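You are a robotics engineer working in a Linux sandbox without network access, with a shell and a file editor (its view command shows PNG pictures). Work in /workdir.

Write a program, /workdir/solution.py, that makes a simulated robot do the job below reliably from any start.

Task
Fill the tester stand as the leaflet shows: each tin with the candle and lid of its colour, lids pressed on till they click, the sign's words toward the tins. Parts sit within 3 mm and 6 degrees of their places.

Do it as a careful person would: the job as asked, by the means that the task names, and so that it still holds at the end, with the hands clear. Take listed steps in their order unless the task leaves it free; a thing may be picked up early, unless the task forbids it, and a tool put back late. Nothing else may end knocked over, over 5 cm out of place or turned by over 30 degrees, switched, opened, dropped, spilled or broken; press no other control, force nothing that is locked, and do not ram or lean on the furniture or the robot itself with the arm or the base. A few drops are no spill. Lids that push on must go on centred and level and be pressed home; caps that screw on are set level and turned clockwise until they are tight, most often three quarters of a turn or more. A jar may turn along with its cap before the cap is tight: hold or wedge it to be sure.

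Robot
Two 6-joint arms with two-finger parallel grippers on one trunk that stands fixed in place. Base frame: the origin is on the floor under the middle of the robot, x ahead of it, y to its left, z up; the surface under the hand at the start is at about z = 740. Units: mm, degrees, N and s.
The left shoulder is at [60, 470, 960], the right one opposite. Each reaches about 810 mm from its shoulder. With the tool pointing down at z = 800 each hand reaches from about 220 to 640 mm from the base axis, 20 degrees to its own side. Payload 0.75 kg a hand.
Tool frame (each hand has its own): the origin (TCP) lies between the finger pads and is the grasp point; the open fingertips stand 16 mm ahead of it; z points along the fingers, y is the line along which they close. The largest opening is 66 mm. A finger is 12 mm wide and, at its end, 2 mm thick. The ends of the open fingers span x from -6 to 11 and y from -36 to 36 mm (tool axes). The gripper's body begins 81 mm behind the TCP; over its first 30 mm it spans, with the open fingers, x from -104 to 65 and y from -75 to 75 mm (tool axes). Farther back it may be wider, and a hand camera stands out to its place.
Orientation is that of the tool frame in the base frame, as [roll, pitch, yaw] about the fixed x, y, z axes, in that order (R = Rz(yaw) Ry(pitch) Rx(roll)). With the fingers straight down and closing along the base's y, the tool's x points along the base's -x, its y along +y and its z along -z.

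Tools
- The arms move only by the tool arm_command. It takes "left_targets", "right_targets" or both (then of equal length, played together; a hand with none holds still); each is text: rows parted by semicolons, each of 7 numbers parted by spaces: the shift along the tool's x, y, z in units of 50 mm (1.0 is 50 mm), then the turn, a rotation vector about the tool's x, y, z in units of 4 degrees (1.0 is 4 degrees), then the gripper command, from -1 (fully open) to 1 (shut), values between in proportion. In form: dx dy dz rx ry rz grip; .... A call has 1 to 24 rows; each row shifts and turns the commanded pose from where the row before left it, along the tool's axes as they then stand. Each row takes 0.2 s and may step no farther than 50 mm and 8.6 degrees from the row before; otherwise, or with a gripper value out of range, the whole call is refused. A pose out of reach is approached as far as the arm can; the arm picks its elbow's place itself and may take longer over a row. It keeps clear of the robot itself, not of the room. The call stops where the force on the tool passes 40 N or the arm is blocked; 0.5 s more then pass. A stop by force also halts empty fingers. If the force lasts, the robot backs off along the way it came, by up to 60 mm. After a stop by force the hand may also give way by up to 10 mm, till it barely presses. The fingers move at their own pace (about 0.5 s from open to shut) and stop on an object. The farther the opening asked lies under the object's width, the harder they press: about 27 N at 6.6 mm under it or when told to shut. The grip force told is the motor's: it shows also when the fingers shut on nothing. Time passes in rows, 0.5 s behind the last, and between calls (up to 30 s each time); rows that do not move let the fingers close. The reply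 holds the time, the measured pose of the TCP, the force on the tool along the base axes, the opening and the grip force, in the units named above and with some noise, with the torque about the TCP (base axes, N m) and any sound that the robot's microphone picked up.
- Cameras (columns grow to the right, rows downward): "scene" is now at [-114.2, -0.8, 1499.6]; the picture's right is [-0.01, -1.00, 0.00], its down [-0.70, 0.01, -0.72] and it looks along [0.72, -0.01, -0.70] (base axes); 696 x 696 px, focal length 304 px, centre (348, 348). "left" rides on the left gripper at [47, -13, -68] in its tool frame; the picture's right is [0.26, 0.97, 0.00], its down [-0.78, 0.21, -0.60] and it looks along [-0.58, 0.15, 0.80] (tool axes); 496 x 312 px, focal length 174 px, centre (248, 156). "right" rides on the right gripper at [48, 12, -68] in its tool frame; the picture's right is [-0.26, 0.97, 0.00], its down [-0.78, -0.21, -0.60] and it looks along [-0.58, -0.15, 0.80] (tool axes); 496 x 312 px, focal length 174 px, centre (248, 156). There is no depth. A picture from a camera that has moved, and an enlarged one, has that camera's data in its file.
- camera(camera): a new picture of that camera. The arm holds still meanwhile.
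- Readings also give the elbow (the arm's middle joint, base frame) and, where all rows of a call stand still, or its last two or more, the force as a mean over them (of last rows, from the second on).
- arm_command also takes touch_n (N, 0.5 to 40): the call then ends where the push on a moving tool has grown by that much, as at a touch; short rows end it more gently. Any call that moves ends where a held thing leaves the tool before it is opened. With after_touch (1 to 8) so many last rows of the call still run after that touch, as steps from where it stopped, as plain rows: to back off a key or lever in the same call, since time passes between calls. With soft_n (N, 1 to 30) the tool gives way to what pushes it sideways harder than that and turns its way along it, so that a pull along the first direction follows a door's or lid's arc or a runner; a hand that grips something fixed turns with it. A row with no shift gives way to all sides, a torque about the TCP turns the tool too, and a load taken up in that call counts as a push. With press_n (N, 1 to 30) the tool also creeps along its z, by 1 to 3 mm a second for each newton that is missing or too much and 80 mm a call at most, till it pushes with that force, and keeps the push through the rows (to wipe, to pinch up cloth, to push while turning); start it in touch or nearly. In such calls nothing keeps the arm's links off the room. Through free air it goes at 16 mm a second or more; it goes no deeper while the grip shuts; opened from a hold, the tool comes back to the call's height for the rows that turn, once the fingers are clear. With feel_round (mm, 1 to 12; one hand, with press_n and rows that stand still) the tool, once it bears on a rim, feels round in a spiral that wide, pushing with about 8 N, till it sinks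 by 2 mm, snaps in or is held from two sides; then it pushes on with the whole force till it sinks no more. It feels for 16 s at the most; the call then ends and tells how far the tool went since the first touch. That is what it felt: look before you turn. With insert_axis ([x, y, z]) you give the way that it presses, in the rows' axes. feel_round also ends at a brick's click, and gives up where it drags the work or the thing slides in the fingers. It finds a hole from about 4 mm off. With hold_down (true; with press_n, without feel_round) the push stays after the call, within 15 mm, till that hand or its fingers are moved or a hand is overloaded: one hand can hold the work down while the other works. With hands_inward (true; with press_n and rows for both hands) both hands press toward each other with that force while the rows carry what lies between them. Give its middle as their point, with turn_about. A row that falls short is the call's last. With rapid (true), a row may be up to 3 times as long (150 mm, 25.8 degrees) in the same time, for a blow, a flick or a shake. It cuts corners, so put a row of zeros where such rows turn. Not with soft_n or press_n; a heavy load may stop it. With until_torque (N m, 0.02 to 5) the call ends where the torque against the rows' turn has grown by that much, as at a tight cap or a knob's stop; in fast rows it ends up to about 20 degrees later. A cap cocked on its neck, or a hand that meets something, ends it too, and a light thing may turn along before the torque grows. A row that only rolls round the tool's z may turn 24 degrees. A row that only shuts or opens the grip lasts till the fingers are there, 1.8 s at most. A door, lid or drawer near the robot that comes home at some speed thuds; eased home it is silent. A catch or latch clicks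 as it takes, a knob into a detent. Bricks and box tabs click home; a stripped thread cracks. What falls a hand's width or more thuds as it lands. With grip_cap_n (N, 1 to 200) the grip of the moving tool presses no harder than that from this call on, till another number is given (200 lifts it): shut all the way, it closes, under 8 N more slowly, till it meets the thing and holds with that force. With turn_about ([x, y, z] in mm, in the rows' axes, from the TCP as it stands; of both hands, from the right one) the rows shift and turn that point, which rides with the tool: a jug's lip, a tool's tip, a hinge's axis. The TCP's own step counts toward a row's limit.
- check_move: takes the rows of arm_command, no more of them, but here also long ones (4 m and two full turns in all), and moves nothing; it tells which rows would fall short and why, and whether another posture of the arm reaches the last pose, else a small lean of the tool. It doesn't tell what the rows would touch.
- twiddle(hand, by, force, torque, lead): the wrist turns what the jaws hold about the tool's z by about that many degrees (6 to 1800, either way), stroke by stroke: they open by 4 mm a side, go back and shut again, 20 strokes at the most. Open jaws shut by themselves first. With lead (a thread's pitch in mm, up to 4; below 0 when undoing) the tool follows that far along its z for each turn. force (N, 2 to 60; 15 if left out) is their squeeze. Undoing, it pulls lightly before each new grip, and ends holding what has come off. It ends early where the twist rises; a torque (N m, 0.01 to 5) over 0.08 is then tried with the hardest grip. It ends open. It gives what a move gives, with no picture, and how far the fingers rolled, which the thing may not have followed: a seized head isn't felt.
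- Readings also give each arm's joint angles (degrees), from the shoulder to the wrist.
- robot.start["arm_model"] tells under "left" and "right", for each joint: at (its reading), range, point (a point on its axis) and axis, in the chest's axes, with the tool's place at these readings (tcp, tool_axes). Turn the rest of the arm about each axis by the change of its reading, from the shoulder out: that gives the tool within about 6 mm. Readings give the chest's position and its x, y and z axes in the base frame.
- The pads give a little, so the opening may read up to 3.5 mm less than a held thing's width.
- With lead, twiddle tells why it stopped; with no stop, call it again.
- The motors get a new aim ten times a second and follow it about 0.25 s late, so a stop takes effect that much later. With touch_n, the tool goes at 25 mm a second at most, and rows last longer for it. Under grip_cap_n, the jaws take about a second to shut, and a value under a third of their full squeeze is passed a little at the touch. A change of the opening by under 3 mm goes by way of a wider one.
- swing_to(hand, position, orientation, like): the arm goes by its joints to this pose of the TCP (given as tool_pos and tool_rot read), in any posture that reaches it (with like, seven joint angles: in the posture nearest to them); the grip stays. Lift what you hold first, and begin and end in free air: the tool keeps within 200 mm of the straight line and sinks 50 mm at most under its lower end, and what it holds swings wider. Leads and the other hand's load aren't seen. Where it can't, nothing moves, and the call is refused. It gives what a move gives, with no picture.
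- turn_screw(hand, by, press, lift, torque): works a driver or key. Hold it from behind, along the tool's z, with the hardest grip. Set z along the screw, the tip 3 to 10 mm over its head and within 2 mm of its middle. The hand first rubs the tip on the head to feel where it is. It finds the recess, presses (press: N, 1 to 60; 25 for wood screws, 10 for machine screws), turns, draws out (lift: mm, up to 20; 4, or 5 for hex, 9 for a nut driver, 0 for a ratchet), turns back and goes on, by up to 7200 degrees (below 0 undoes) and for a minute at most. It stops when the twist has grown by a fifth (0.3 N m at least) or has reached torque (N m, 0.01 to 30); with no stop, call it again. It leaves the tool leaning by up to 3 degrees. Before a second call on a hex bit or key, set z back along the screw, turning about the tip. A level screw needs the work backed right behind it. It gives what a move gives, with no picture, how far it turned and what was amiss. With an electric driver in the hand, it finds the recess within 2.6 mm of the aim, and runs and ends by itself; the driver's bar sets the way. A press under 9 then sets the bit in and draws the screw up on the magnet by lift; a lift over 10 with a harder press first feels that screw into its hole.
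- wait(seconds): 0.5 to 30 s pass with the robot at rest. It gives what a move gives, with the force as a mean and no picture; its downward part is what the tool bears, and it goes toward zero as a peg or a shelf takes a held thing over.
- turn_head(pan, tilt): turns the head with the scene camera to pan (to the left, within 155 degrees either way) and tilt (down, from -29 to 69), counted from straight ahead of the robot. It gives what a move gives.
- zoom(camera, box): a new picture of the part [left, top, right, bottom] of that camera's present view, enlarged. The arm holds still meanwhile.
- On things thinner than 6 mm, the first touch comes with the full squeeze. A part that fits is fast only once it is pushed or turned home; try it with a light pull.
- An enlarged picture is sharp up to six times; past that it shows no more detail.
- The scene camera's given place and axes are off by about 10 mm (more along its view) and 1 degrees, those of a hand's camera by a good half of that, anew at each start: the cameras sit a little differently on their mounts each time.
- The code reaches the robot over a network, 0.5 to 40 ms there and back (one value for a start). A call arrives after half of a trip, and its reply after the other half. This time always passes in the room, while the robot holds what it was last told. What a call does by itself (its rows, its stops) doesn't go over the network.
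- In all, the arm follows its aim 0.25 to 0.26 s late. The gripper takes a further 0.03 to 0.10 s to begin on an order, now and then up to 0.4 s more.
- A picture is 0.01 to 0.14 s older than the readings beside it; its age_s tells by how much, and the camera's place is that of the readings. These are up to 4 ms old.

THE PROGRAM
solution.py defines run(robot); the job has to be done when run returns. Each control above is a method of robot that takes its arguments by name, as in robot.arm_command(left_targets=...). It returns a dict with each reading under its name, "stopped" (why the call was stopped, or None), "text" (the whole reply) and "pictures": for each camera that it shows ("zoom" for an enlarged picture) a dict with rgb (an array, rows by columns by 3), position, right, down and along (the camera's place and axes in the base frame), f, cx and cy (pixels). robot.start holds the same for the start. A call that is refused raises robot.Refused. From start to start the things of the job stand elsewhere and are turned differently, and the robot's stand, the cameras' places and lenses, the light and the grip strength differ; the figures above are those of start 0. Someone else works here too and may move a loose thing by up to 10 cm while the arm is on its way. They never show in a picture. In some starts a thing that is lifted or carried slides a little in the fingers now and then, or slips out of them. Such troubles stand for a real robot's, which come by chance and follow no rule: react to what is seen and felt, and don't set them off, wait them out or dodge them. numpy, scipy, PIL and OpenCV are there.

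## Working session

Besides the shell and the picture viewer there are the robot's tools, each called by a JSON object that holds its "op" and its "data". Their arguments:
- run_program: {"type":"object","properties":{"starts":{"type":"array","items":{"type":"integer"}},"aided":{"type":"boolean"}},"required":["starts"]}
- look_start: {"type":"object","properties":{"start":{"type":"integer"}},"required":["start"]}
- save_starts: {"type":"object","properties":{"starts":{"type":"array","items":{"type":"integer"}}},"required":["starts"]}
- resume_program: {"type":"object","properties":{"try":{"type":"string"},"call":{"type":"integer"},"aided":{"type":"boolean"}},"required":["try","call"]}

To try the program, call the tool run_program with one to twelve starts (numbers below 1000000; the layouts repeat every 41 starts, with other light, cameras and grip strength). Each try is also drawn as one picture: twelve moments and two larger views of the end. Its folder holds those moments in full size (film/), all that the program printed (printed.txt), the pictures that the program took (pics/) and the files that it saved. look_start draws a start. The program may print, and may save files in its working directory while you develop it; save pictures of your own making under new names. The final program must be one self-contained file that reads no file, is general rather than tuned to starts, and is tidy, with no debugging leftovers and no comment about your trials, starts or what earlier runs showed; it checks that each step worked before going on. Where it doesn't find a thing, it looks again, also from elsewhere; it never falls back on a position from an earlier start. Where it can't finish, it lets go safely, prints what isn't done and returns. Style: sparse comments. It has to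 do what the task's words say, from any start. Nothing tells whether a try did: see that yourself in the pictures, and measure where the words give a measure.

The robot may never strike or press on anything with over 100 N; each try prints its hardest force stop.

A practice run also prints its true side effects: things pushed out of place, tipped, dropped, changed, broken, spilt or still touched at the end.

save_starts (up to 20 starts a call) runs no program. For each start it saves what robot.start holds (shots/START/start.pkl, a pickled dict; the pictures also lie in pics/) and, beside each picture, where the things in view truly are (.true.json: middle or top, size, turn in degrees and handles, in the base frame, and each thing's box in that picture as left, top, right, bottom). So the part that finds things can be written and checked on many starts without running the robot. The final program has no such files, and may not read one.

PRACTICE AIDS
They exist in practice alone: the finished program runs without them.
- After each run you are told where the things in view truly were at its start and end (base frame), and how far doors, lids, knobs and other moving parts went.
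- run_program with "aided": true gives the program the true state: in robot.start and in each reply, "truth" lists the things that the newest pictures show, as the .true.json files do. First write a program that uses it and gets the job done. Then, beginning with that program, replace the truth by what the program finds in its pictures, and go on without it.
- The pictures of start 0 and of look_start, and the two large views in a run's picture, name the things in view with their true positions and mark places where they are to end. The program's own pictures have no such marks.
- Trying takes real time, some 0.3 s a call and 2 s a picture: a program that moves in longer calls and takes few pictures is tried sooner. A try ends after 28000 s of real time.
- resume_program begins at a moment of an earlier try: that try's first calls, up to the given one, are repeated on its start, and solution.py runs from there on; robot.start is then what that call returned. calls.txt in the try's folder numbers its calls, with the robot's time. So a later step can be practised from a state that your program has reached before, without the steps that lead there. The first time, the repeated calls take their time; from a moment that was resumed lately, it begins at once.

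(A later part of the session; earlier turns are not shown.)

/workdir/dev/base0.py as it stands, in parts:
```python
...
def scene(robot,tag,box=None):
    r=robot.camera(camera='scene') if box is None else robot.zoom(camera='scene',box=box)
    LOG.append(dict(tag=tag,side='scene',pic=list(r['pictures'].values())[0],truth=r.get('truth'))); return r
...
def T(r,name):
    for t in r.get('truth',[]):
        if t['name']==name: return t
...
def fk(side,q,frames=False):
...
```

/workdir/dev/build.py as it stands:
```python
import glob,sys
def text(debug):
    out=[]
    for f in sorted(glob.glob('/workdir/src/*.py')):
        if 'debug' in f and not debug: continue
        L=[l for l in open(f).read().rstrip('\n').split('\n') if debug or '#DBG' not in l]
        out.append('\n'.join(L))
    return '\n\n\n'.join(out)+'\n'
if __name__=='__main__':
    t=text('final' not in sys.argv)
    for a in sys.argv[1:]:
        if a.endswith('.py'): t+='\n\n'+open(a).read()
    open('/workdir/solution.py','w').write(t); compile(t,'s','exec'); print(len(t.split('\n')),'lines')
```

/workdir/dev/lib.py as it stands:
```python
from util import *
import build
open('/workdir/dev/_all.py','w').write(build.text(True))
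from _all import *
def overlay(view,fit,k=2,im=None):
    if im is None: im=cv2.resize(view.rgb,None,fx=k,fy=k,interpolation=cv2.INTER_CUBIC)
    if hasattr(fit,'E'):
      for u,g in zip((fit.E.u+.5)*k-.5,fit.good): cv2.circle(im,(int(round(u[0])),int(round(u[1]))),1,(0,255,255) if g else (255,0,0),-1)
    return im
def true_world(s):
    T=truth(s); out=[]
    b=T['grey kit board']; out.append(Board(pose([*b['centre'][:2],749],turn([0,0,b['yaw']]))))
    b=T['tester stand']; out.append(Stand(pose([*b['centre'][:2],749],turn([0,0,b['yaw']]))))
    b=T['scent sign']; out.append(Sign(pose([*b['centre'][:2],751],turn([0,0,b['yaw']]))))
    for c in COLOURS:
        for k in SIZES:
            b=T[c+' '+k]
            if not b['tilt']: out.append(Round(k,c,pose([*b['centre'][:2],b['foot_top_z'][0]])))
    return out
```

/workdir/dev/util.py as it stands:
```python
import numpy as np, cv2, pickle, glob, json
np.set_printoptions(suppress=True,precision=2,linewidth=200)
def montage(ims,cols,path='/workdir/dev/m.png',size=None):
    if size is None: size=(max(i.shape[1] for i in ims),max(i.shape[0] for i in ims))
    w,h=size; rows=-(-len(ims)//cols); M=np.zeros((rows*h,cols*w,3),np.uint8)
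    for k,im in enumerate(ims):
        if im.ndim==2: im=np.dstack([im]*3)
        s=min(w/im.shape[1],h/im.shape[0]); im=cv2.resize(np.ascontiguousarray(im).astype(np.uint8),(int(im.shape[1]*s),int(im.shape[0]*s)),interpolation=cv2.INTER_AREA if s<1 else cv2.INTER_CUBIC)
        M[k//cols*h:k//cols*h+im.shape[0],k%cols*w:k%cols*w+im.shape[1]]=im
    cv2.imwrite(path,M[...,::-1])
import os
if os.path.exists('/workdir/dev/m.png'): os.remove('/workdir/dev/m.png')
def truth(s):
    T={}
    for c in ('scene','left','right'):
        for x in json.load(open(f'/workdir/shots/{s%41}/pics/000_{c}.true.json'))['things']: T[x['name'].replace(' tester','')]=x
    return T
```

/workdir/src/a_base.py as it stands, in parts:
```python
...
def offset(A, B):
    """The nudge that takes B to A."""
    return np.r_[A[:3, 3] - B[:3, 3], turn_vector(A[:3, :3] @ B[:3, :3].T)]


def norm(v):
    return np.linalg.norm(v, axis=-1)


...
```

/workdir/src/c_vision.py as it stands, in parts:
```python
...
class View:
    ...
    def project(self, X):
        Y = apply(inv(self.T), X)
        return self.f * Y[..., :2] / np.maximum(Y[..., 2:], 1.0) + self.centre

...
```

View /workdir/start0/pics/000_scene.png

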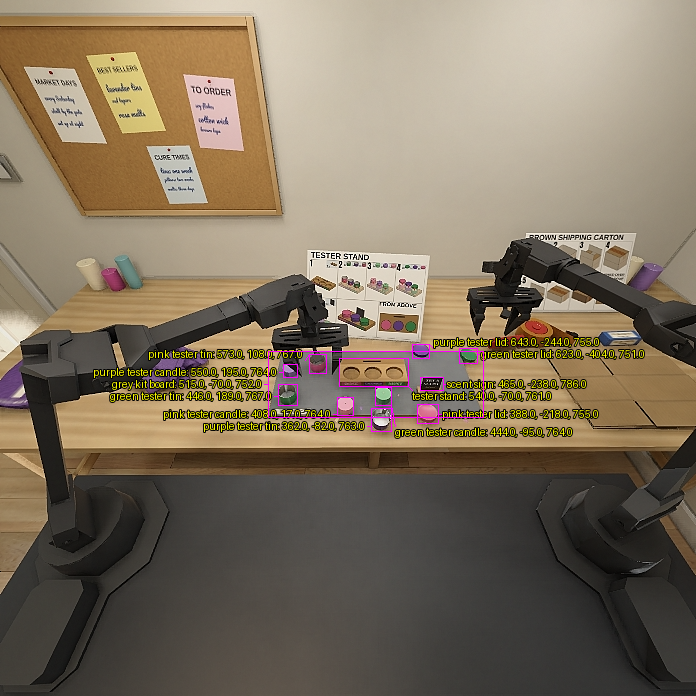

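```bash
cd /workdir/dev; cat > t8.py <<'E'
from lib import *
L=pickle.load(open('../runs/004_start5/log.pkl','rb'))
print([(l['side'],l['tag']) for l in L])
montage([l['pic']['rgb'] for l in L if l['side']=='scene'][:4],2)
for s in (0,11,16,23):
    print(s)
    for k,v in truth(s).items(): print('  ',k,{a:b for a,b in v.items() if a not in('name','box')})
E
python3 t8.py | cut -c1-220 | head -60
```

```text
[('scene', 'full'), ('scene', 'board'), ('scene', 'boardL'), ('scene', 'boardR'), ('scene', 'stand'), ('right', 'cal'), ('right', 'cal'), ('right', 'cal'), ('right', 'cal'), ('right', 'cal'), ('right', 'cal'), ('right', 
0
   tester stand {'centre': [540.0, -70.0, 761.0], 'size': [212.0, 100.0, 24.0], 'yaw': -90.0, 'tilt': 0, 'foot_top_z': [749.0, 773.0]}
   pink tin {'centre': [573.0, 108.0, 767.0], 'size': [52.0, 52.0, 36.0], 'yaw': 111.0, 'tilt': 0, 'foot_top_z': [749.0, 785.0]}
   pink candle {'centre': [408.0, 17.0, 764.0], 'size': [47.0, 47.0, 30.0], 'yaw': -32.0, 'tilt': 0, 'foot_top_z': [749.0, 779.0]}
   purple tin {'centre': [362.0, -82.0, 763.0], 'size': [52.0, 52.0, 36.0], 'yaw': -15.0, 'tilt': 12, 'foot_top_z': [739.0, 787.0]}
   purple candle {'centre': [550.0, 195.0, 764.0], 'size': [47.0, 47.0, 30.0], 'yaw': -101.0, 'tilt': 0, 'foot_top_z': [749.0, 779.0]}
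   green tin {'centre': [446.0, 189.0, 767.0], 'size': [52.0, 52.0, 36.0], 'yaw': 72.0, 'tilt': 0, 'foot_top_z': [749.0, 785.0]}
   green candle {'centre': [444.0, -95.0, 764.0], 'size': [47.0, 47.0, 30.0], 'yaw': 9.0, 'tilt': 0, 'foot_top_z': [749.0, 779.0]}
   scent sign {'centre': [465.0, -238.0, 786.0], 'size': [56.0, 4.0, 70.0], 'yaw': -90.0, 'tilt': 0, 'foot_top_z': [751.0, 821.0]}
   pink lid {'centre': [388.0, -218.0, 755.0], 'size': [57.0, 57.0, 12.0], 'yaw': 96.0, 'tilt': 0, 'foot_top_z': [749.0, 761.0]}
   purple lid {'centre': [643.0, -244.0, 755.0], 'size': [57.0, 57.0, 12.0], 'yaw': 69.0, 'tilt': 0, 'foot_top_z': [749.0, 761.0]}
   green lid {'centre': [623.0, -404.0, 751.0], 'size': [57.0, 57.0, 12.0], 'yaw': 121.0, 'tilt': 10, 'foot_top_z': [738.0, 764.0]}
   grey kit board {'centre': [515.0, -70.0, 752.0], 'size': [620.0, 260.0, 25.0], 'yaw': -90.0, 'tilt': 0, 'foot_top_z': [740.0, 765.0]}
11
   tester stand {'centre': [417.0, -55.0, 760.0], 'size': [212.0, 100.0, 24.0], 'yaw': -3.0, 'tilt': 1, 'foot_top_z': [746.0, 773.0]}
   pink tin {'centre': [602.0, 2.0, 767.0], 'size': [52.0, 52.0, 36.0], 'yaw': -102.0, 'tilt': 0, 'foot_top_z': [749.0, 785.0]}
   pink candle {'centre': [469.0, 263.0, 760.0], 'size': [47.0, 47.0, 30.0], 'yaw': 57.0, 'tilt': 12, 'foot_top_z': [738.0, 781.0]}
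   purple tin {'centre': [344.0, 241.0, 758.0], 'size': [52.0, 52.0, 36.0], 'yaw': 160.0, 'tilt': 0, 'foot_top_z': [740.0, 776.0]}
   purple candle {'centre': [531.0, 131.0, 764.0], 'size': [47.0, 47.0, 30.0], 'yaw': 27.0, 'tilt': 0, 'foot_top_z': [749.0, 779.0]}
   green tin {'centre': [640.0, 257.0, 763.0], 'size': [52.0, 52.0, 36.0], 'yaw': -148.0, 'tilt': 14, 'foot_top_z': [737.0, 789.0]}
   green candle {'centre': [344.0, 66.0, 755.0], 'size': [47.0, 47.0, 30.0], 'yaw': -33.0, 'tilt': 0, 'foot_top_z': [740.0, 770.0]}
   scent sign {'centre': [465.0, -238.0, 786.0], 'size': [56.0, 4.0, 70.0], 'yaw': -90.0, 'tilt': 0, 'foot_top_z': [751.0, 821.0]}
   pink lid {'centre': [504.0, -480.0, 746.0], 'size': [57.0, 57.0, 12.0], 'yaw': -144.0, 'tilt': 0, 'foot_top_z': [740.0, 752.0]}
   purple lid {'centre': [630.0, -221.0, 755.0], 'size': [57.0, 57.0, 12.0], 'yaw': 72.0, 'tilt': 0, 'foot_top_z': [749.0, 761.0]}
   green lid {'centre': [632.0, -127.0, 755.0], 'size': [57.0, 57.0, 12.0], 'yaw': -2.0, 'tilt': 0, 'foot_top_z': [749.0, 761.0]}
   grey kit board {'centre': [515.0, -70.0, 752.0], 'size': [620.0, 260.0, 25.0], 'yaw': -90.0, 'tilt': 0, 'foot_top_z': [740.0, 765.0]}
16
   tester stand {'centre': [546.0, 60.0, 761.0], 'size': [212.0, 100.0, 24.0], 'yaw': -81.0, 'tilt': 0, 'foot_top_z': [749.0, 773.0]}
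   pink tin {'centre': [567.0, 234.0, 767.0], 'size': [52.0, 52.0, 36.0], 'yaw': -93.0, 'tilt': 0, 'foot_top_z': [749.0, 785.0]}
   pink candle {'centre': [335.0, 131.0, 763.0], 'size': [47.0, 47.0, 30.0], 'yaw': 95.0, 'tilt': 26, 'foot_top_z': [738.0, 789.0]}
   purple tin {'centre': [570.0, 459.0, 758.0], 'size': [52.0, 52.0, 36.0], 'yaw': 6.0, 'tilt': 0, 'foot_top_z': [740.0, 776.0]}
   purple candle {'centre': [415.0, 162.0, 764.0], 'size': [47.0, 47.0, 30.0], 'yaw': 10.0, 'tilt': 0, 'foot_top_z': [749.0, 779.0]}
   green tin {'centre': [408.0, 300.0, 767.0], 'size': [52.0, 52.0, 36.0], 'yaw': -98.0, 'tilt': 0, 'foot_top_z': [749.0, 785.0]}
   green candle {'centre': [428.0, 69.0, 764.0], 'size': [47.0, 47.0, 30.0], 'yaw': 41.0, 'tilt': 0, 'foot_top_z': [749.0, 779.0]}
   scent sign {'centre': [410.0, -95.0, 786.0], 'size': [56.0, 4.0, 70.0], 'yaw': -93.0, 'tilt': 0, 'foot_top_z': [751.0, 821.0]}
   pink lid {'centre': [481.0, -178.0, 755.0], 'size': [57.0, 57.0, 12.0], 'yaw': 60.0, 'tilt': 0, 'foot_top_z': [749.0, 761.0]}
   purple lid {'centre': [317.0, 40.0, 752.0], 'size': [57.0, 57.0, 12.0], 'yaw': -99.0, 'tilt': 11, 'foot_top_z': [739.0, 764.0]}
   green lid {'centre': [315.0, -118.0, 752.0], 'size': [57.0, 57.0, 12.0], 'yaw': 61.0, 'tilt': 12, 'foot_top_z': [738.0, 766.0]}
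   grey kit board {'centre': [468.0, 70.0, 752.0], 'size': [620.0, 260.0, 25.0], 'yaw': -93.0, 'tilt': 0, 'foot_top_z': [740.0, 765.0]}
23
   tester stand {'centre': [371.0, -150.0, 758.0], 'size': [212.0, 100.0, 24.0], 'yaw': -105.0, 'tilt': 7, 'foot_top_z': [739.0, 778.0]}
   pink tin {'centre': [610.0, -34.0, 767.0], 'size': [52.0, 52.0, 36.0], 'yaw': 16.0, 'tilt': 0, 'foot_top_z': [749.0, 785.0]}
   pink candle {'centre': [347.0, 272.0, 755.0], 'size': [47.0, 47.0, 30.0], 'yaw': 125.0, 'tilt': 0, 'foot_top_z': [740.0, 770.0]}
   purple tin {'centre': [610.0, 61.0, 767.0], 'size': [52.0, 52.0, 36.0], 'yaw': -144.0, 'tilt': 0, 'foot_top_z': [749.0, 785.0]}
   purple candle {'centre': [407.0, 354.0, 761.0], 'size': [47.0, 47.0, 30.0], 'yaw': 76.0, 'tilt': 16, 'foot_top_z': [738.0, 783.0]}
   green tin {'centre': [609.0, 174.0, 767.0], 'size': [52.0, 52.0, 36.0], 'yaw': 69.0, 'tilt': 0, 'foot_top_z': [749.0, 785.0]}
   green candle {'centre': [724.0, 316.0, 755.0], 'size': [47.0, 47.0, 30.0], 'yaw': -118.0, 'tilt': 0, 'foot_top_z': [740.0, 770.0]}
   scent sign {'centre': [465.0, -138.0, 786.0], 'size': [56.0, 4.0, 70.0], 'yaw': -90.0, 'tilt': 0, 'foot_top_z': [751.0, 821.0]}
   pink lid {'centre': [579.0, -269.0, 755.0], 'size': [57.0, 57.0, 12.0], 'yaw': -152.0, 'tilt': 0, 'foot_top_z': [749.0, 761.0]}
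   purple lid {'centre': [516.0, -131.0, 755.0], 'size': [57.0, 57.0, 12.0], 'yaw': 178.0, 'tilt': 0, 'foot_top_z': [749.0, 761.0]}
   green lid {'centre': [412.0, 30.0, 755.0], 'size': [57.0, 57.0, 12.0], 'yaw': -69.0, 'tilt': 0, 'foot_top_z': [749.0, 761.0]}
   grey kit board {'centre': [515.0, 30.0, 752.0], 'size': [620.0, 260.0, 25.0], 'yaw': -90.0, 'tilt': 0, 'foot_top_z': [740.0, 765.0]}
```

View /workdir/dev/m.png

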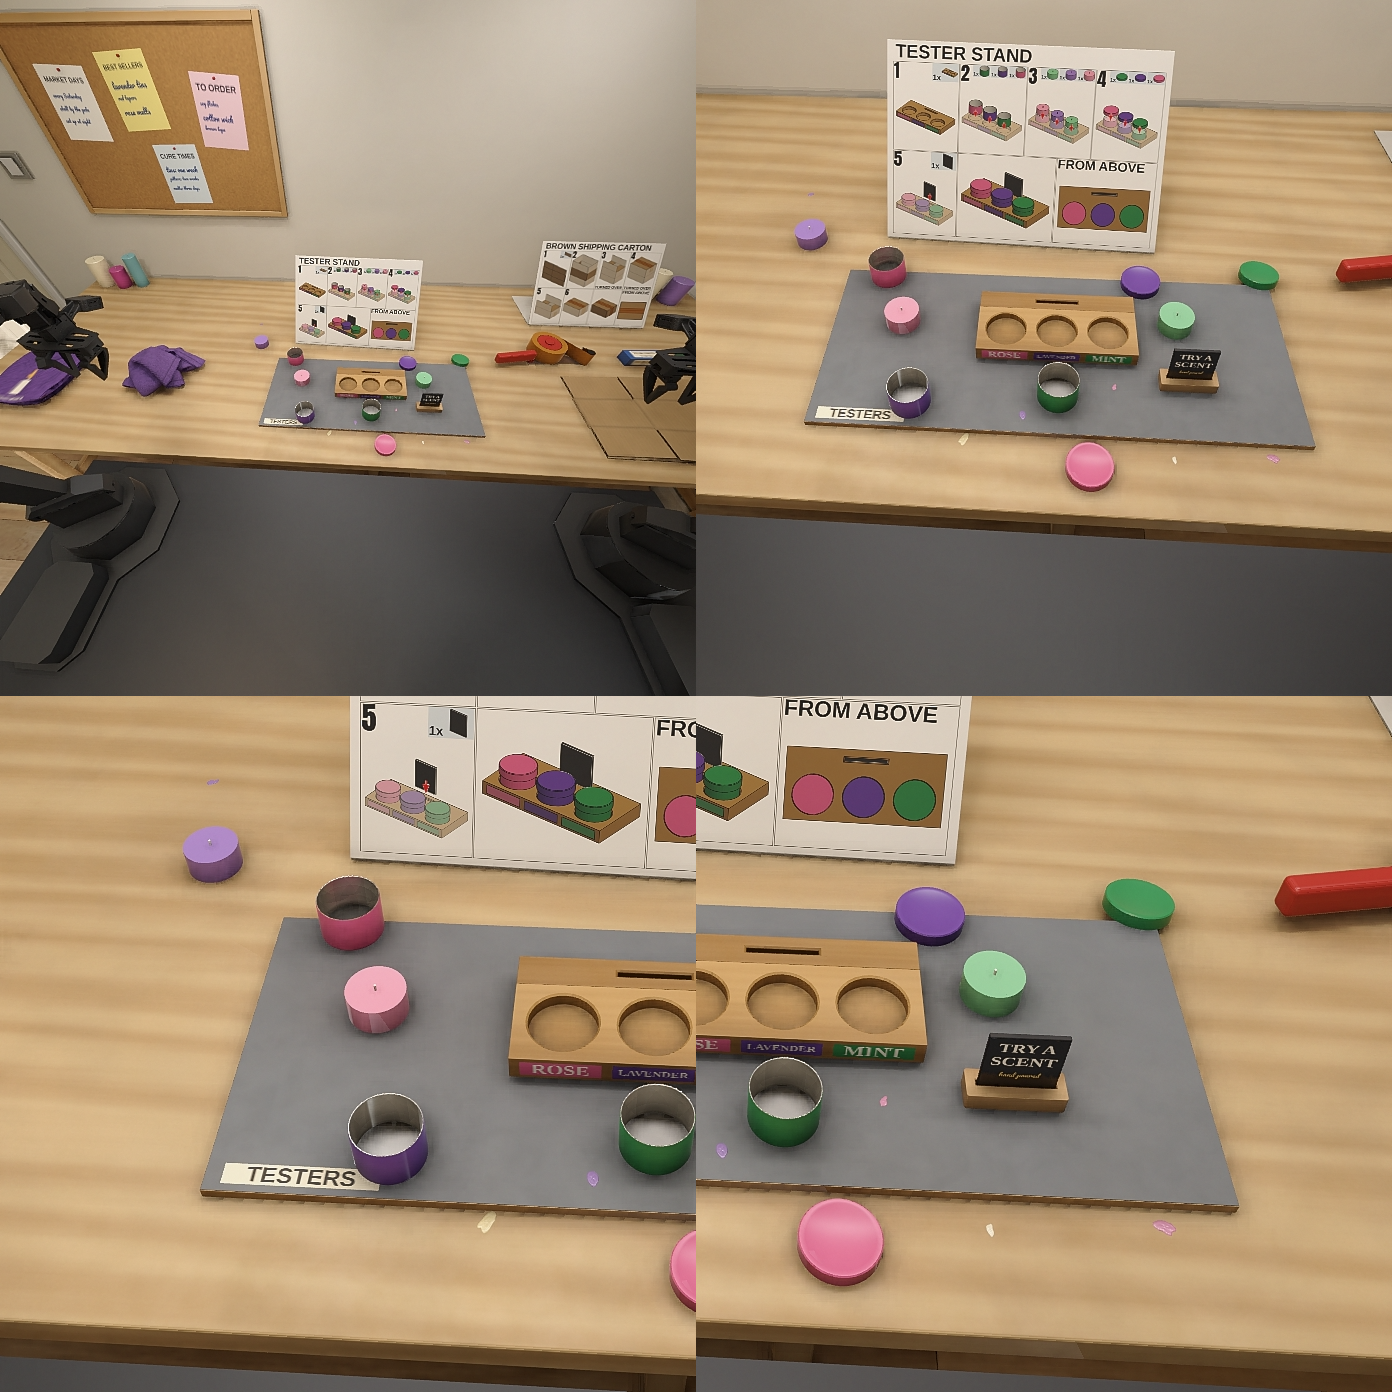

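```bash
cd /workdir/dev; cat > t9.py <<'E'
from lib import *
from base0 import fk
D=pickle.load(open('armdata.pkl','rb'))
for s in (5,19,2):
  for side in ('right','left'):
    A=[];y=[];d=[x for x in D if x[0]==s and x[1]==side]
    for _,_,q,read,true,cov,tag in d:
        p,R,J=fk(side,q,True)
        Jm=np.array([np.r_[np.radians(np.cross(a,p-o)),a] for o,a in J]).T
        base=np.r_[np.eye(3),np.zeros((3,3))]
        mount=np.zeros((6,6)); mount[:3,:3]=R; mount[3:,3:]=R
        A.append(np.c_[Jm,base,mount]); y.append(offset(true,read))
    A=np.array(A);y=np.array(y)
    for name,pr in (('joints',[3]*6+[.01]*9),('+base',[3]*6+[5]*3+[.01]*6),('+mount',[3]*6+[5]*3+[2]*3+[2]*3)):
        w=np.ones((len(y),1))*[1,1,1,3,3,3]
        for it in range(5):
            a=(A*w[...,None]).reshape(-1,15); x=np.linalg.solve(a.T@a+np.diag(1/np.square(pr)),a.T@(y*w).ravel())
            r=y-A@x; w=np.array([1,1,1,3,3,3])/np.sqrt(1+(norm(r*[1,1,1,3,3,3])/3)**2)[:,None]
        print(s,side,name,len(y),x.round(1),np.median(abs(r),0))
    if s==5 and side=='right':
        for k in range(len(y)): print('    ',d[k][2].round(),y[k].round(1),r[k].round(1))
E
python3 t9.py
cat > p_scene.py <<'E'
def run(robot):
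    import pickle
    for side,y in (('left',600),('right',-600)):
        robot.swing_to(hand=side,position=[300,y,1000],orientation=[180,0,180])
    P=[robot.camera(camera='scene')['pictures']['scene']]
    v=View(P[0]); b=[t for t in robot.start['truth'] if 'board' in t['name']][0]
    u=v.project(np.array(b['centre']))
    for du,h in ((0,190),(-95,87),(0,87),(95,87)):
        P.append(robot.zoom(camera='scene',box=[int(u[0]+du)-h,int(u[1])-h,int(u[0]+du)+h,int(u[1])+h])['pictures']['zoom'])
    pickle.dump(P,open('scene.pkl','wb'))
E
python3 build.py p_scene.py
```

```text
5 right joints 18 [-0.3  1.4 -2.6 -0.5  3.5 -2.2  0.   0.   0.  -0.  -0.  -0.  -0.   0.  -0. ] [1.23 1.07 0.47 0.15 0.22 0.04]
5 right +base 18 [ 0.2  0.4 -0.6 -0.5  2.8 -1.8  6.9  1.1  1.  -0.   0.  -0.  -0.  -0.  -0. ] [0.23 0.14 0.17 0.05 0.07 0.05]
5 right +mount 18 [ 0.1  0.4 -0.7 -0.7  2.9 -1.2  5.8  1.7  0.  -0.5  0.  -0.6 -0.3 -0.1 -0.6] [0.13 0.12 0.18 0.03 0.03 0.03]
     [46. 36.  0. 56. -0. 88. -0.] [ 2.5 -4.2  0.5 -2.1  1.4  1.9] [ 0.4  0.2 -0.1  0.   0.   0. ]
     [46. 49.  0. 47.  0. 84.  0.] [ 1.8 -4.5  0.4 -2.1  1.4  2. ] [-0.  -0.1  0.1 -0.   0.   0. ]
     [46. 49.  0. 48.  0. 84. 45.] [ 1.8 -4.8  0.1 -2.2  1.3  1.9] [-0.1  0.  -0.2 -0.1  0.  -0. ]
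     [ 46.  49.   0.  48.   0.  84. -45.] [ 1.5 -4.4  0.3 -2.3  1.5  2. ] [ 0.1 -0.   0.   0.  -0.  -0. ]
     [ 46.  48.   0.  48.   0.  84. -90.] [ 0.9 -4.7  0.5 -2.2  1.5  2. ] [-0.2 -0.2  0.2  0.3 -0.   0. ]
     [46. 38.  0. 74.  0. 53. -0.] [ 2.3 -3.9 -2.  -2.2  1.1  2.3] [ 0.2 -0.4 -0.2  0.2  0.   0.1]
     [46. 37.  0. 81. -0. 32.  0.] [ 1.7 -2.1 -4.3 -2.7  0.7  2. ] [-0.5  0.3 -0.4 -0.  -0.1 -0.1]
     [46. 32.  0. 91. -0. 28.  0.] [ 2.1 -2.3 -4.2 -2.5  0.8  2.3] [-0.1 -0.2 -0.3  0.2 -0.   0.2]
     [ 46.  22.   0. 113.   4.   0.  -4.] [ 1.2  1.6 -5.1 -2.9  0.7  2. ] [-0.9  1.2  0.5 -0.1 -0.  -0.2]
     [46. 20.  0. 98.  0. 62. -0.] [ 2.8 -3.2  0.9 -2.2  1.5  2.2] [ 0.1  0.3  0.  -0.1  0.  -0.1]
     [ 46.   7.   0. 124.  -0.  19.   0.] [ 3.  -2.1 -3.5 -2.6  1.   2.4] [ 0.3 -0.5 -0.3  0.1  0.1  0.1]
     [46. 49.  0. 48.  0. 84.  0.] [ 1.9 -4.5  0.5 -2.1  1.5  2. ] [ 0.1 -0.   0.2 -0.   0.   0. ]
     [46. 48.  0. 54.  0. 81.  0.] [ 2.  -4.3  0.5 -2.1  1.5  2. ] [ 0.   0.1 -0.1 -0.   0.1 -0. ]
     [46. 48.  0. 48.  0. 83.  0.] [ 2.3 -4.5  0.2 -2.1  1.5  2. ] [ 0.4 -0.  -0.1 -0.   0.  -0. ]
     [48. 49.  0. 48.  0. 84.  1.] [ 1.9 -4.7  0.5 -2.2  1.4  2. ] [-0.  -0.2  0.2 -0.   0.1 -0. ]
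     [47. 49.  0. 48.  0. 84.  0.] [ 2.  -4.5  0.5 -2.1  1.4  2. ] [ 0.1 -0.   0.2 -0.   0.   0. ]
     [46. 49.  0. 49.  0. 82.  0.] [ 1.8 -4.5  0.5 -2.2  1.4  2. ] [-0.  -0.1  0.2 -0.   0.  -0. ]
     [46. 49.  0. 48.  0. 84.  0.] [ 1.9 -4.5  0.4 -2.1  1.4  2. ] [ 0. -0.  0. -0.  0. -0.]
5 left joints 18 [-0.3 -0.1  0.   0.8  0.  -6.3  0.  -0.   0.  -0.  -0.  -0.   0.   0.   0. ] [0.24 0.22 0.15 0.07 0.09 0.03]
5 left +base 18 [-0.2 -0.1  0.2  0.8 -0.  -6.2  0.9  0.2  0.9 -0.  -0.   0.   0.   0.   0. ] [0.11 0.13 0.18 0.05 0.06 0.03]
5 left +mount 18 [-0.2 -0.2  0.2  0.7 -0.  -4.3  0.2  0.4 -0.3 -0.5 -0.2 -0.   0.1  0.1  1.9] [0.11 0.14 0.14 0.04 0.03 0.03]
19 right joints 18 [ 1.3  0.8 -1.3 -3.4  0.8 -3.6  0.   0.   0.  -0.  -0.  -0.   0.   0.  -0. ] [0.53 0.66 0.27 0.12 0.08 0.03]
19 right +base 18 [ 1.1  0.4 -0.5 -3.4  0.6 -3.8 -0.   3.4  0.1 -0.  -0.  -0.   0.   0.  -0. ] [0.13 0.26 0.1  0.05 0.04 0.03]
19 right +mount 18 [ 1.1  0.4 -0.6 -3.3  0.7 -2.7 -0.1  2.6 -1.4 -0.7 -0.2 -0.7  0.1 -0.  -1.2] [0.07 0.11 0.1  0.04 0.04 0.04]
19 left joints 18 [ 0.1  1.7 -2.6 -2.6  4.2 -1.   0.  -0.   0.  -0.   0.  -0.   0.   0.   0. ] [1.15 1.07 0.74 0.08 0.14 0.16]
19 left +base 18 [ 0.7  1.4 -2.2 -2.6  4.2 -0.4  5.2  3.1 -0.7 -0.   0.  -0.   0.   0.   0. ] [1.15 0.88 0.68 0.08 0.1  0.18]
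19 left +mount 18 [ 0.7  1.3 -2.2 -2.8  4.2 -0.3  3.5  2.8 -2.4 -1.1  0.5 -0.3  0.2  0.1  0.1] [1.19 0.72 0.52 0.06 0.11 0.1 ]
2 right joints 18 [-0.8 -0.2  0.1  2.3  0.2 -3.   0.   0.   0.  -0.  -0.  -0.  -0.   0.  -0. ] [0.13 0.35 0.16 0.08 0.07 0.04]
2 right +base 18 [-0.7  0.   0.2  2.3 -0.1 -2.9  0.8 -0.5  2.6 -0.  -0.  -0.  -0.   0.  -0. ] [0.18 0.17 0.19 0.04 0.1  0.04]
2 right +mount 18 [-0.8  0.   0.1  2.3 -0.  -2.   0.2 -0.6  1.1 -0.2 -0.4 -0.8 -0.   0.1 -0.9] [0.16 0.13 0.22 0.03 0.1  0.04]
2 left joints 18 [-1.6  0.2 -0.7  3.   1.8 -5.5  0.  -0.   0.  -0.   0.  -0.   0.   0.   0. ] [0.48 0.32 0.25 0.07 0.06 0.08]
2 left +base 18 [-0.9 -0.4 -0.   3.   1.7 -4.9  6.1  2.8 -1.9 -0.  -0.  -0.   0.  -0.   0. ] [0.32 0.33 0.1  0.1  0.03 0.07]
2 left +mount 18 [-1.  -0.4 -0.   2.7  1.8 -3.4  5.   1.7 -2.4 -0.6 -0.1 -0.1  0.3 -0.1  1.5] [0.14 0.24 0.1  0.08 0.08 0.06]
520 lines
```

{"op": "run_program", "data": {"starts": [11,16,23,7,13,28], "aided": true}}

```text
start 11: the program ran to its end; ended at 5 s after 7 calls; force stops 0; side effects: none; picture: runs/008_start11/film.png
truly, at the start (base frame, mm): tester stand middle [417.0, -55.0, 760.0], turned -3.0 degrees; pink tester tin middle [602.0, 2.0, 767.0], turned -102.0 degrees; pink tester candle middle [469.0, 263.0, 760.0], turned 57.0 degrees; purple tester tin middle [344.0, 241.0, 758.0], turned 160.0 degrees; purple tester candle middle [531.0, 131.0, 764.0], turned 27.0 degrees; green tester tin middle [640.0, 257.0, 763.0], turned -148.0 degrees; green tester candle middle [344.0, 66.0, 755.0], turned -33.0 degrees; scent sign middle [465.0, -238.0, 786.0], turned -90.0 degrees; pink tester lid middle [504.0, -480.0, 746.0], turned -144.0 degrees; purple tester lid middle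 [630.0, -221.0, 755.0], turned 72.0 degrees; green tester lid middle [632.0, -127.0, 755.0], turned -2.0 degrees; grey kit board middle [515.0, -70.0, 752.0], turned -90.0 degrees
truly, at the end (base frame, mm): tester stand middle [417.0, -55.0, 760.0], turned -3.0 degrees; pink tester tin middle [602.0, 2.0, 767.0], turned -102.0 degrees; pink tester candle middle [469.0, 263.0, 760.0], turned 57.0 degrees; purple tester tin middle [344.0, 241.0, 758.0], turned 160.0 degrees; purple tester candle middle [531.0, 131.0, 764.0], turned 27.0 degrees; green tester tin middle [640.0, 257.0, 763.0], turned -148.0 degrees; green tester candle middle [344.0, 66.0, 755.0], turned -33.0 degrees; scent sign middle [465.0, -238.0, 786.0], turned -90.0 degrees; pink tester lid middle [504.0, -480.0, 746.0], turned -144.0 degrees; purple tester lid middle [630.0, -221.0, 755.0], turned 72.0 degrees; green tester lid middle [632.0, -127.0, 755.0], turned -2.0 degrees; brown shipping carton left bottom flap middle [390.0, -760.0, 749.0], turned to 0.0 degrees (shut 90.0, open 0.0); brown shipping carton front bottom flap middle [386.0, -795.0, 742.0], turned to 0.0 degrees (shut 90.0, open 0.0); purple t-shirt middle [565.0, 602.0, 773.0], its own corners (two of the hem, then the upper outer ends) [[539.0, 558.0, 775.0], [530.0, 581.0, 741.0], [572.0, 642.0, 741.0], [590.0, 485.0, 751.0]], the middle of its top edge [628.0, 595.0, 742.0], 18% lying open; brown shipping carton left wall middle [480.0, -760.0, 749.0], turned to 2.0 degrees (shut 90.0, open 0.0); brown shipping carton middle [480.0, -795.0, 742.0], turned -90.0 degrees
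truly, parts that move: brown shipping carton left bottom flap turns from 90 (shut) to 0 (open) degrees: 0 at the start, 0 to 0 on the way, 0 at the end; brown shipping carton front bottom flap turns from 90 (shut) to 0 (open) degrees: 0 at the start, 0 to 0 on the way, 0 at the end; brown shipping carton left wall turns from 90 (shut) to 0 (open) degrees: 2 at the start, 2 to 2 on the way, 2 at the end

start 16: the program ran to its end; ended at 5 s after 7 calls; force stops 0; side effects: none; picture: runs/008_start16/film.png
truly, at the start (base frame, mm): tester stand middle [546.0, 60.0, 761.0], turned -81.0 degrees; pink tester tin middle [567.0, 234.0, 767.0], turned -93.0 degrees; pink tester candle middle [335.0, 131.0, 763.0], turned 95.0 degrees; purple tester tin middle [570.0, 459.0, 758.0], turned 6.0 degrees; purple tester candle middle [415.0, 162.0, 764.0], turned 10.0 degrees; green tester tin middle [408.0, 300.0, 767.0], turned -98.0 degrees; green tester candle middle [428.0, 69.0, 764.0], turned 41.0 degrees; scent sign middle [410.0, -95.0, 786.0], turned -93.0 degrees; pink tester lid middle [481.0, -178.0, 755.0], turned 60.0 degrees; purple tester lid middle [317.0, 40.0, 752.0], turned -99.0 degrees; green tester lid middle [315.0, -118.0, 752.0], turned 61.0 degrees; grey kit board middle [468.0, 70.0, 752.0], turned -93.0 degrees
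truly, at the end (base frame, mm): tester stand middle [546.0, 60.0, 761.0], turned -81.0 degrees; pink tester tin middle [567.0, 234.0, 767.0], turned -93.0 degrees; pink tester candle middle [335.0, 131.0, 763.0], turned 95.0 degrees; purple tester tin middle [570.0, 459.0, 758.0], turned 6.0 degrees; purple tester candle middle [415.0, 162.0, 764.0], turned 10.0 degrees; green tester tin middle [408.0, 300.0, 767.0], turned -98.0 degrees; green tester candle middle [428.0, 69.0, 764.0], turned 41.0 degrees; scent sign middle [410.0, -95.0, 786.0], turned -93.0 degrees; pink tester lid middle [481.0, -178.0, 755.0], turned 60.0 degrees; purple tester lid middle [317.0, 40.0, 752.0], turned -99.0 degrees; green tester lid middle [315.0, -118.0, 752.0], turned 61.0 degrees; brown shipping carton left bottom flap middle [340.0, -610.0, 749.0], turned to 0.0 degrees (shut 90.0, open 0.0); brown shipping carton front bottom flap middle [336.0, -645.0, 742.0], turned to 0.0 degrees (shut 90.0, open 0.0); brown shipping carton left wall middle [430.0, -610.0, 749.0], turned to 2.0 degrees (shut 90.0, open 0.0); brown shipping carton middle [430.0, -645.0, 742.0], turned -90.0 degrees; brown shipping carton back bottom flap middle [336.0, -815.0, 752.0], turned to 0.0 degrees (shut 90.0, open 0.0)
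truly, parts that move: brown shipping carton left bottom flap turns from 90 (shut) to 0 (open) degrees: 0 at the start, 0 to 0 on the way, 0 at the end; brown shipping carton front bottom flap turns from 90 (shut) to 0 (open) degrees: 0 at the start, 0 to 0 on the way, 0 at the end; brown shipping carton left wall turns from 90 (shut) to 0 (open) degrees: 2 at the start, 2 to 2 on the way, 2 at the end; brown shipping carton back bottom flap turns from 90 (shut) to 0 (open) degrees: 0 at the start, 0 to 0 on the way, 0 at the end

start 23: the program ran to its end; ended at 5 s after 7 calls; force stops 0; side effects: none; picture: runs/008_start23/film.png
truly, at the start (base frame, mm): tester stand middle [371.0, -150.0, 758.0], turned -105.0 degrees; pink tester tin middle [610.0, -34.0, 767.0], turned 16.0 degrees; pink tester candle middle [347.0, 272.0, 755.0], turned 125.0 degrees; purple tester tin middle [610.0, 61.0, 767.0], turned -144.0 degrees; purple tester candle middle [407.0, 354.0, 761.0], turned 76.0 degrees; green tester tin middle [609.0, 174.0, 767.0], turned 69.0 degrees; green tester candle middle [724.0, 316.0, 755.0], turned -118.0 degrees; scent sign middle [465.0, -138.0, 786.0], turned -90.0 degrees; pink tester lid middle [579.0, -269.0, 755.0], turned -152.0 degrees; purple tester lid middle [516.0, -131.0, 755.0], turned 178.0 degrees; green tester lid middle [412.0, 30.0, 755.0], turned -69.0 degrees; grey kit board middle [515.0, 30.0, 752.0], turned -90.0 degrees
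truly, at the end (base frame, mm): tester stand middle [371.0, -150.0, 758.0], turned -105.0 degrees; pink tester tin middle [610.0, -34.0, 767.0], turned 16.0 degrees; pink tester candle middle [347.0, 272.0, 755.0], turned 125.0 degrees; purple tester tin middle [610.0, 61.0, 767.0], turned -144.0 degrees; purple tester candle middle [407.0, 354.0, 761.0], turned 76.0 degrees; green tester tin middle [609.0, 174.0, 767.0], turned 69.0 degrees; green tester candle middle [724.0, 316.0, 755.0], turned -118.0 degrees; scent sign middle [465.0, -138.0, 786.0], turned -90.0 degrees; pink tester lid middle [579.0, -269.0, 755.0], turned -152.0 degrees; purple tester lid middle [516.0, -131.0, 755.0], turned 178.0 degrees; green tester lid middle [412.0, 30.0, 755.0], turned -69.0 degrees; brown shipping carton left bottom flap middle [390.0, -660.0, 749.0], turned to 0.0 degrees (shut 90.0, open 0.0); brown shipping carton front bottom flap middle [386.0, -695.0, 742.0], turned to 0.0 degrees (shut 90.0, open 0.0); brown shipping carton left wall middle [480.0, -660.0, 749.0], turned to 2.0 degrees (shut 90.0, open 0.0); purple t-shirt middle [565.0, 702.0, 773.0], its own corners (two of the hem, then the upper outer ends) [[539.0, 658.0, 775.0], [530.0, 681.0, 741.0], [572.0, 742.0, 741.0], [590.0, 585.0, 751.0]], the middle of its top edge [628.0, 695.0, 742.0], 18% lying open; brown shipping carton back bottom flap middle [386.0, -865.0, 752.0], turned to 0.0 degrees (shut 90.0, open 0.0)
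truly, parts that move: brown shipping carton left bottom flap turns from 90 (shut) to 0 (open) degrees: 0 at the start, 0 to 0 on the way, 0 at the end; brown shipping carton front bottom flap turns from 90 (shut) to 0 (open) degrees: 0 at the start, 0 to 0 on the way, 0 at the end; brown shipping carton left wall turns from 90 (shut) to 0 (open) degrees: 2 at the start, 2 to 2 on the way, 2 at the end; brown shipping carton back bottom flap turns from 90 (shut) to 0 (open) degrees: 0 at the start, 0 to 0 on the way, 0 at the end

start 7: the program ran to its end; ended at 5 s after 7 calls; force stops 0; side effects: none; picture: runs/008_start7/film.png
truly, at the start (base frame, mm): tester stand middle [415.0, 4.0, 761.0], turned -22.0 degrees; pink tester tin middle [393.0, 181.0, 767.0], turned 10.0 degrees; pink tester candle middle [315.0, 330.0, 764.0], turned -46.0 degrees; purple tester tin middle [425.0, 284.0, 767.0], turned -90.0 degrees; purple tester candle middle [640.0, 291.0, 755.0], turned 94.0 degrees; green tester tin middle [303.0, 185.0, 767.0], turned 25.0 degrees; green tester candle middle [465.0, 360.0, 760.0], turned -46.0 degrees; scent sign middle [365.0, -138.0, 786.0], turned -90.0 degrees; pink tester lid middle [487.0, -235.0, 755.0], turned 159.0 degrees; purple tester lid middle [495.0, -140.0, 755.0], turned 90.0 degrees; green tester lid middle [312.0, -285.0, 754.0], turned 130.0 degrees; grey kit board middle [415.0, 30.0, 752.0], turned -90.0 degrees; tester stand leaflet middle [686.0, -32.0, 873.0], turned -96.0 degrees
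truly, at the end (base frame, mm): tester stand middle [415.0, 4.0, 761.0], turned -22.0 degrees; pink tester tin middle [393.0, 181.0, 767.0], turned 10.0 degrees; pink tester candle middle [315.0, 330.0, 764.0], turned -46.0 degrees; purple tester tin middle [425.0, 284.0, 767.0], turned -90.0 degrees; purple tester candle middle [640.0, 291.0, 755.0], turned 94.0 degrees; green tester tin middle [303.0, 185.0, 767.0], turned 25.0 degrees; green tester candle middle [465.0, 360.0, 760.0], turned -46.0 degrees; scent sign middle [365.0, -138.0, 786.0], turned -90.0 degrees; pink tester lid middle [487.0, -235.0, 755.0], turned 159.0 degrees; purple tester lid middle [495.0, -140.0, 755.0], turned 90.0 degrees; green tester lid middle [312.0, -285.0, 754.0], turned 130.0 degrees; brown shipping carton left bottom flap middle [290.0, -660.0, 749.0], turned to 0.0 degrees (shut 90.0, open 0.0); brown shipping carton left wall middle [380.0, -660.0, 749.0], turned to 2.0 degrees (shut 90.0, open 0.0); brown shipping carton front bottom flap middle [286.0, -695.0, 742.0], turned to 0.0 degrees (shut 90.0, open 0.0); brown shipping carton middle [380.0, -695.0, 742.0], turned -90.0 degrees; purple t-shirt middle [465.0, 702.0, 773.0], its own corners (two of the hem, then the upper outer ends) [[439.0, 658.0, 775.0], [430.0, 681.0, 741.0], [472.0, 742.0, 741.0], [489.0, 585.0, 751.0]], the middle of its top edge [528.0, 696.0, 742.0], 18% lying open
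truly, parts that move: brown shipping carton left bottom flap turns from 90 (shut) to 0 (open) degrees: 0 at the start, 0 to 0 on the way, 0 at the end; brown shipping carton left wall turns from 90 (shut) to 0 (open) degrees: 2 at the start, 2 to 2 on the way, 2 at the end; brown shipping carton front bottom flap turns from 90 (shut) to 0 (open) degrees: 0 at the start, 0 to 0 on the way, 0 at the end

start 13: the program ran to its end; ended at 5 s after 7 calls; force stops 0; side effects: none; picture: runs/008_start13/film.png
truly, at the start (base frame, mm): tester stand middle [525.0, -30.0, 761.0], turned 59.0 degrees; pink tester tin middle [308.0, 279.0, 758.0], turned 119.0 degrees; pink tester candle middle [479.0, 312.0, 760.0], turned -55.0 degrees; purple tester tin middle [352.0, 109.0, 767.0], turned 149.0 degrees; purple tester candle middle [297.0, 19.0, 755.0], turned 139.0 degrees; green tester tin middle [404.0, 224.0, 767.0], turned 169.0 degrees; green tester candle middle [575.0, 150.0, 764.0], turned -55.0 degrees; scent sign middle [415.0, -188.0, 786.0], turned -90.0 degrees; pink tester lid middle [387.0, -48.0, 755.0], turned -1.0 degrees; purple tester lid middle [328.0, -178.0, 754.0], turned -113.0 degrees; green tester lid middle [597.0, -265.0, 755.0], turned -74.0 degrees; grey kit board middle [465.0, -20.0, 752.0], turned -90.0 degrees
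truly, at the end (base frame, mm): tester stand middle [525.0, -30.0, 761.0], turned 59.0 degrees; pink tester tin middle [308.0, 279.0, 758.0], turned 119.0 degrees; pink tester candle middle [479.0, 312.0, 760.0], turned -55.0 degrees; purple tester tin middle [352.0, 109.0, 767.0], turned 149.0 degrees; purple tester candle middle [297.0, 19.0, 755.0], turned 139.0 degrees; green tester tin middle [404.0, 224.0, 767.0], turned 169.0 degrees; green tester candle middle [575.0, 150.0, 764.0], turned -55.0 degrees; scent sign middle [415.0, -188.0, 786.0], turned -90.0 degrees; pink tester lid middle [387.0, -48.0, 755.0], turned -1.0 degrees; purple tester lid middle [328.0, -178.0, 754.0], turned -113.0 degrees; green tester lid middle [597.0, -265.0, 755.0], turned -74.0 degrees; brown shipping carton left bottom flap middle [340.0, -710.0, 749.0], turned to 0.0 degrees (shut 90.0, open 0.0); brown shipping carton front bottom flap middle [336.0, -745.0, 742.0], turned to 0.0 degrees (shut 90.0, open 0.0); brown shipping carton left wall middle [430.0, -710.0, 749.0], turned to 2.0 degrees (shut 90.0, open 0.0); purple t-shirt middle [515.0, 652.0, 773.0], its own corners (two of the hem, then the upper outer ends) [[489.0, 608.0, 775.0], [480.0, 631.0, 741.0], [522.0, 692.0, 741.0], [540.0, 535.0, 751.0]], the middle of its top edge [578.0, 645.0, 742.0], 18% lying open; brown shipping carton middle [430.0, -745.0, 742.0], turned -90.0 degrees
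truly, parts that move: brown shipping carton left bottom flap turns from 90 (shut) to 0 (open) degrees: 0 at the start, 0 to 0 on the way, 0 at the end; brown shipping carton front bottom flap turns from 90 (shut) to 0 (open) degrees: 0 at the start, 0 to 0 on the way, 0 at the end; brown shipping carton left wall turns from 90 (shut) to 0 (open) degrees: 2 at the start, 2 to 2 on the way, 2 at the end

start 28: the program ran to its end; ended at 4 s after 7 calls; force stops 0; side effects: none; picture: runs/008_start28/film.png
truly, at the start (base frame, mm): tester stand middle [523.0, -127.0, 761.0], turned -91.0 degrees; pink tester tin middle [349.0, 74.0, 763.0], turned 0.0 degrees; pink tester candle middle [601.0, 32.0, 764.0], turned -43.0 degrees; purple tester tin middle [621.0, -75.0, 767.0], turned -106.0 degrees; purple tester candle middle [592.0, 181.0, 764.0], turned -14.0 degrees; green tester tin middle [448.0, 192.0, 766.0], turned 97.0 degrees; green tester candle middle [344.0, -216.0, 760.0], turned -25.0 degrees; scent sign middle [445.0, -293.0, 786.0], turned -91.0 degrees; pink tester lid middle [521.0, -386.0, 755.0], turned 172.0 degrees; purple tester lid middle [395.0, -28.0, 755.0], turned 129.0 degrees; green tester lid middle [394.0, -354.0, 755.0], turned 74.0 degrees; grey kit board middle [498.0, -126.0, 752.0], turned -91.0 degrees
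truly, at the end (base frame, mm): tester stand middle [523.0, -127.0, 761.0], turned -91.0 degrees; pink tester tin middle [349.0, 74.0, 763.0], turned 0.0 degrees; pink tester candle middle [601.0, 32.0, 764.0], turned -43.0 degrees; purple tester tin middle [621.0, -75.0, 767.0], turned -106.0 degrees; purple tester candle middle [592.0, 181.0, 764.0], turned -14.0 degrees; green tester tin middle [448.0, 192.0, 766.0], turned 97.0 degrees; green tester candle middle [344.0, -216.0, 760.0], turned -25.0 degrees; scent sign middle [445.0, -293.0, 786.0], turned -91.0 degrees; pink tester lid middle [521.0, -386.0, 755.0], turned 172.0 degrees; purple tester lid middle [395.0, -28.0, 755.0], turned 129.0 degrees; green tester lid middle [394.0, -354.0, 755.0], turned 74.0 degrees; brown shipping carton left bottom flap middle [390.0, -810.0, 749.0], turned to 0.0 degrees (shut 90.0, open 0.0); purple t-shirt middle [565.0, 552.0, 773.0], its own corners (two of the hem, then the upper outer ends) [[539.0, 508.0, 775.0], [530.0, 531.0, 741.0], [572.0, 592.0, 741.0], [590.0, 435.0, 751.0]], the middle of its top edge [628.0, 545.0, 742.0], 18% lying open; brown shipping carton front bottom flap middle [386.0, -845.0, 742.0], turned to 0.0 degrees (shut 90.0, open 0.0); brown shipping carton left wall middle [480.0, -810.0, 749.0], turned to 2.0 degrees (shut 90.0, open 0.0); brown shipping carton middle [480.0, -845.0, 742.0], turned -90.0 degrees
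truly, parts that move: brown shipping carton left bottom flap turns from 90 (shut) to 0 (open) degrees: 0 at the start, 0 to 0 on the way, 0 at the end; brown shipping carton front bottom flap turns from 90 (shut) to 0 (open) degrees: 0 at the start, 0 to 0 on the way, 0 at the end; brown shipping carton left wall turns from 90 (shut) to 0 (open) degrees: 2 at the start, 2 to 2 on the way, 2 at the end
```

```bash
cd /workdir/dev; cat > t8.py <<'E'
from lib import *
L=pickle.load(open('../runs/004_start5/log.pkl','rb')); print(repr(L[7]['p'].tolist()),L[7]['q'].tolist(),L[7]['gap'],L[7]['pic']['position'],L[7]['pic']['right'])
ims=[]
for s in (11,16,23,7,13,28):
    P=pickle.load(open(f'../runs/008_start{s}/scene.pkl','rb')); v=View(P[1])
    ims+=[v.rgb[200:500],np.clip(v.sat[200:500]*350,0,255)]
montage(ims,2)
for s in range(31):
    T=truth(s)
    for k,x in T.items():
        if 'leaflet' in k or 'tape' in k: print(s,k,np.array(x['centre'])-[*T['grey kit board']['centre'][:2],0],x['size'],x['yaw'],x['tilt'],x['foot_top_z'])
E
python3 t8.py | head -20
```

```text
[448.6, -62.8, 878.1] [46.3, 49.0, 0.0, 47.5, 0.2, 83.7, 44.9] 66.0 [400.6 -51.1 946.2] [ 0.23  0.97 -0.  ]
7 tester stand leaflet [271. -62. 873.] [420.0, 193.0, 265.0] -96.0 0 [740.0, 1005.0]
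9 tester stand leaflet [291. -85. 873.] [420.0, 193.0, 265.0] -88.0 0 [740.0, 1005.0]
15 tester stand leaflet [332. -61. 873.] [420.0, 193.0, 265.0] -75.0 0 [740.0, 1005.0]
21 tester stand leaflet [282. -83. 873.] [420.0, 193.0, 265.0] -84.0 0 [740.0, 1005.0]
22 tester stand leaflet [304. -41. 873.] [420.0, 193.0, 265.0] -81.0 0 [740.0, 1005.0]
26 tester stand leaflet [275. -28. 873.] [420.0, 193.0, 265.0] -96.0 0 [740.0, 1005.0]
29 tester stand leaflet [264.   4. 873.] [420.0, 193.0, 265.0] -85.0 0 [740.0, 1005.0]
30 tester stand leaflet [281. 109. 873.] [420.0, 193.0, 265.0] -91.0 0 [740.0, 1005.0]
```

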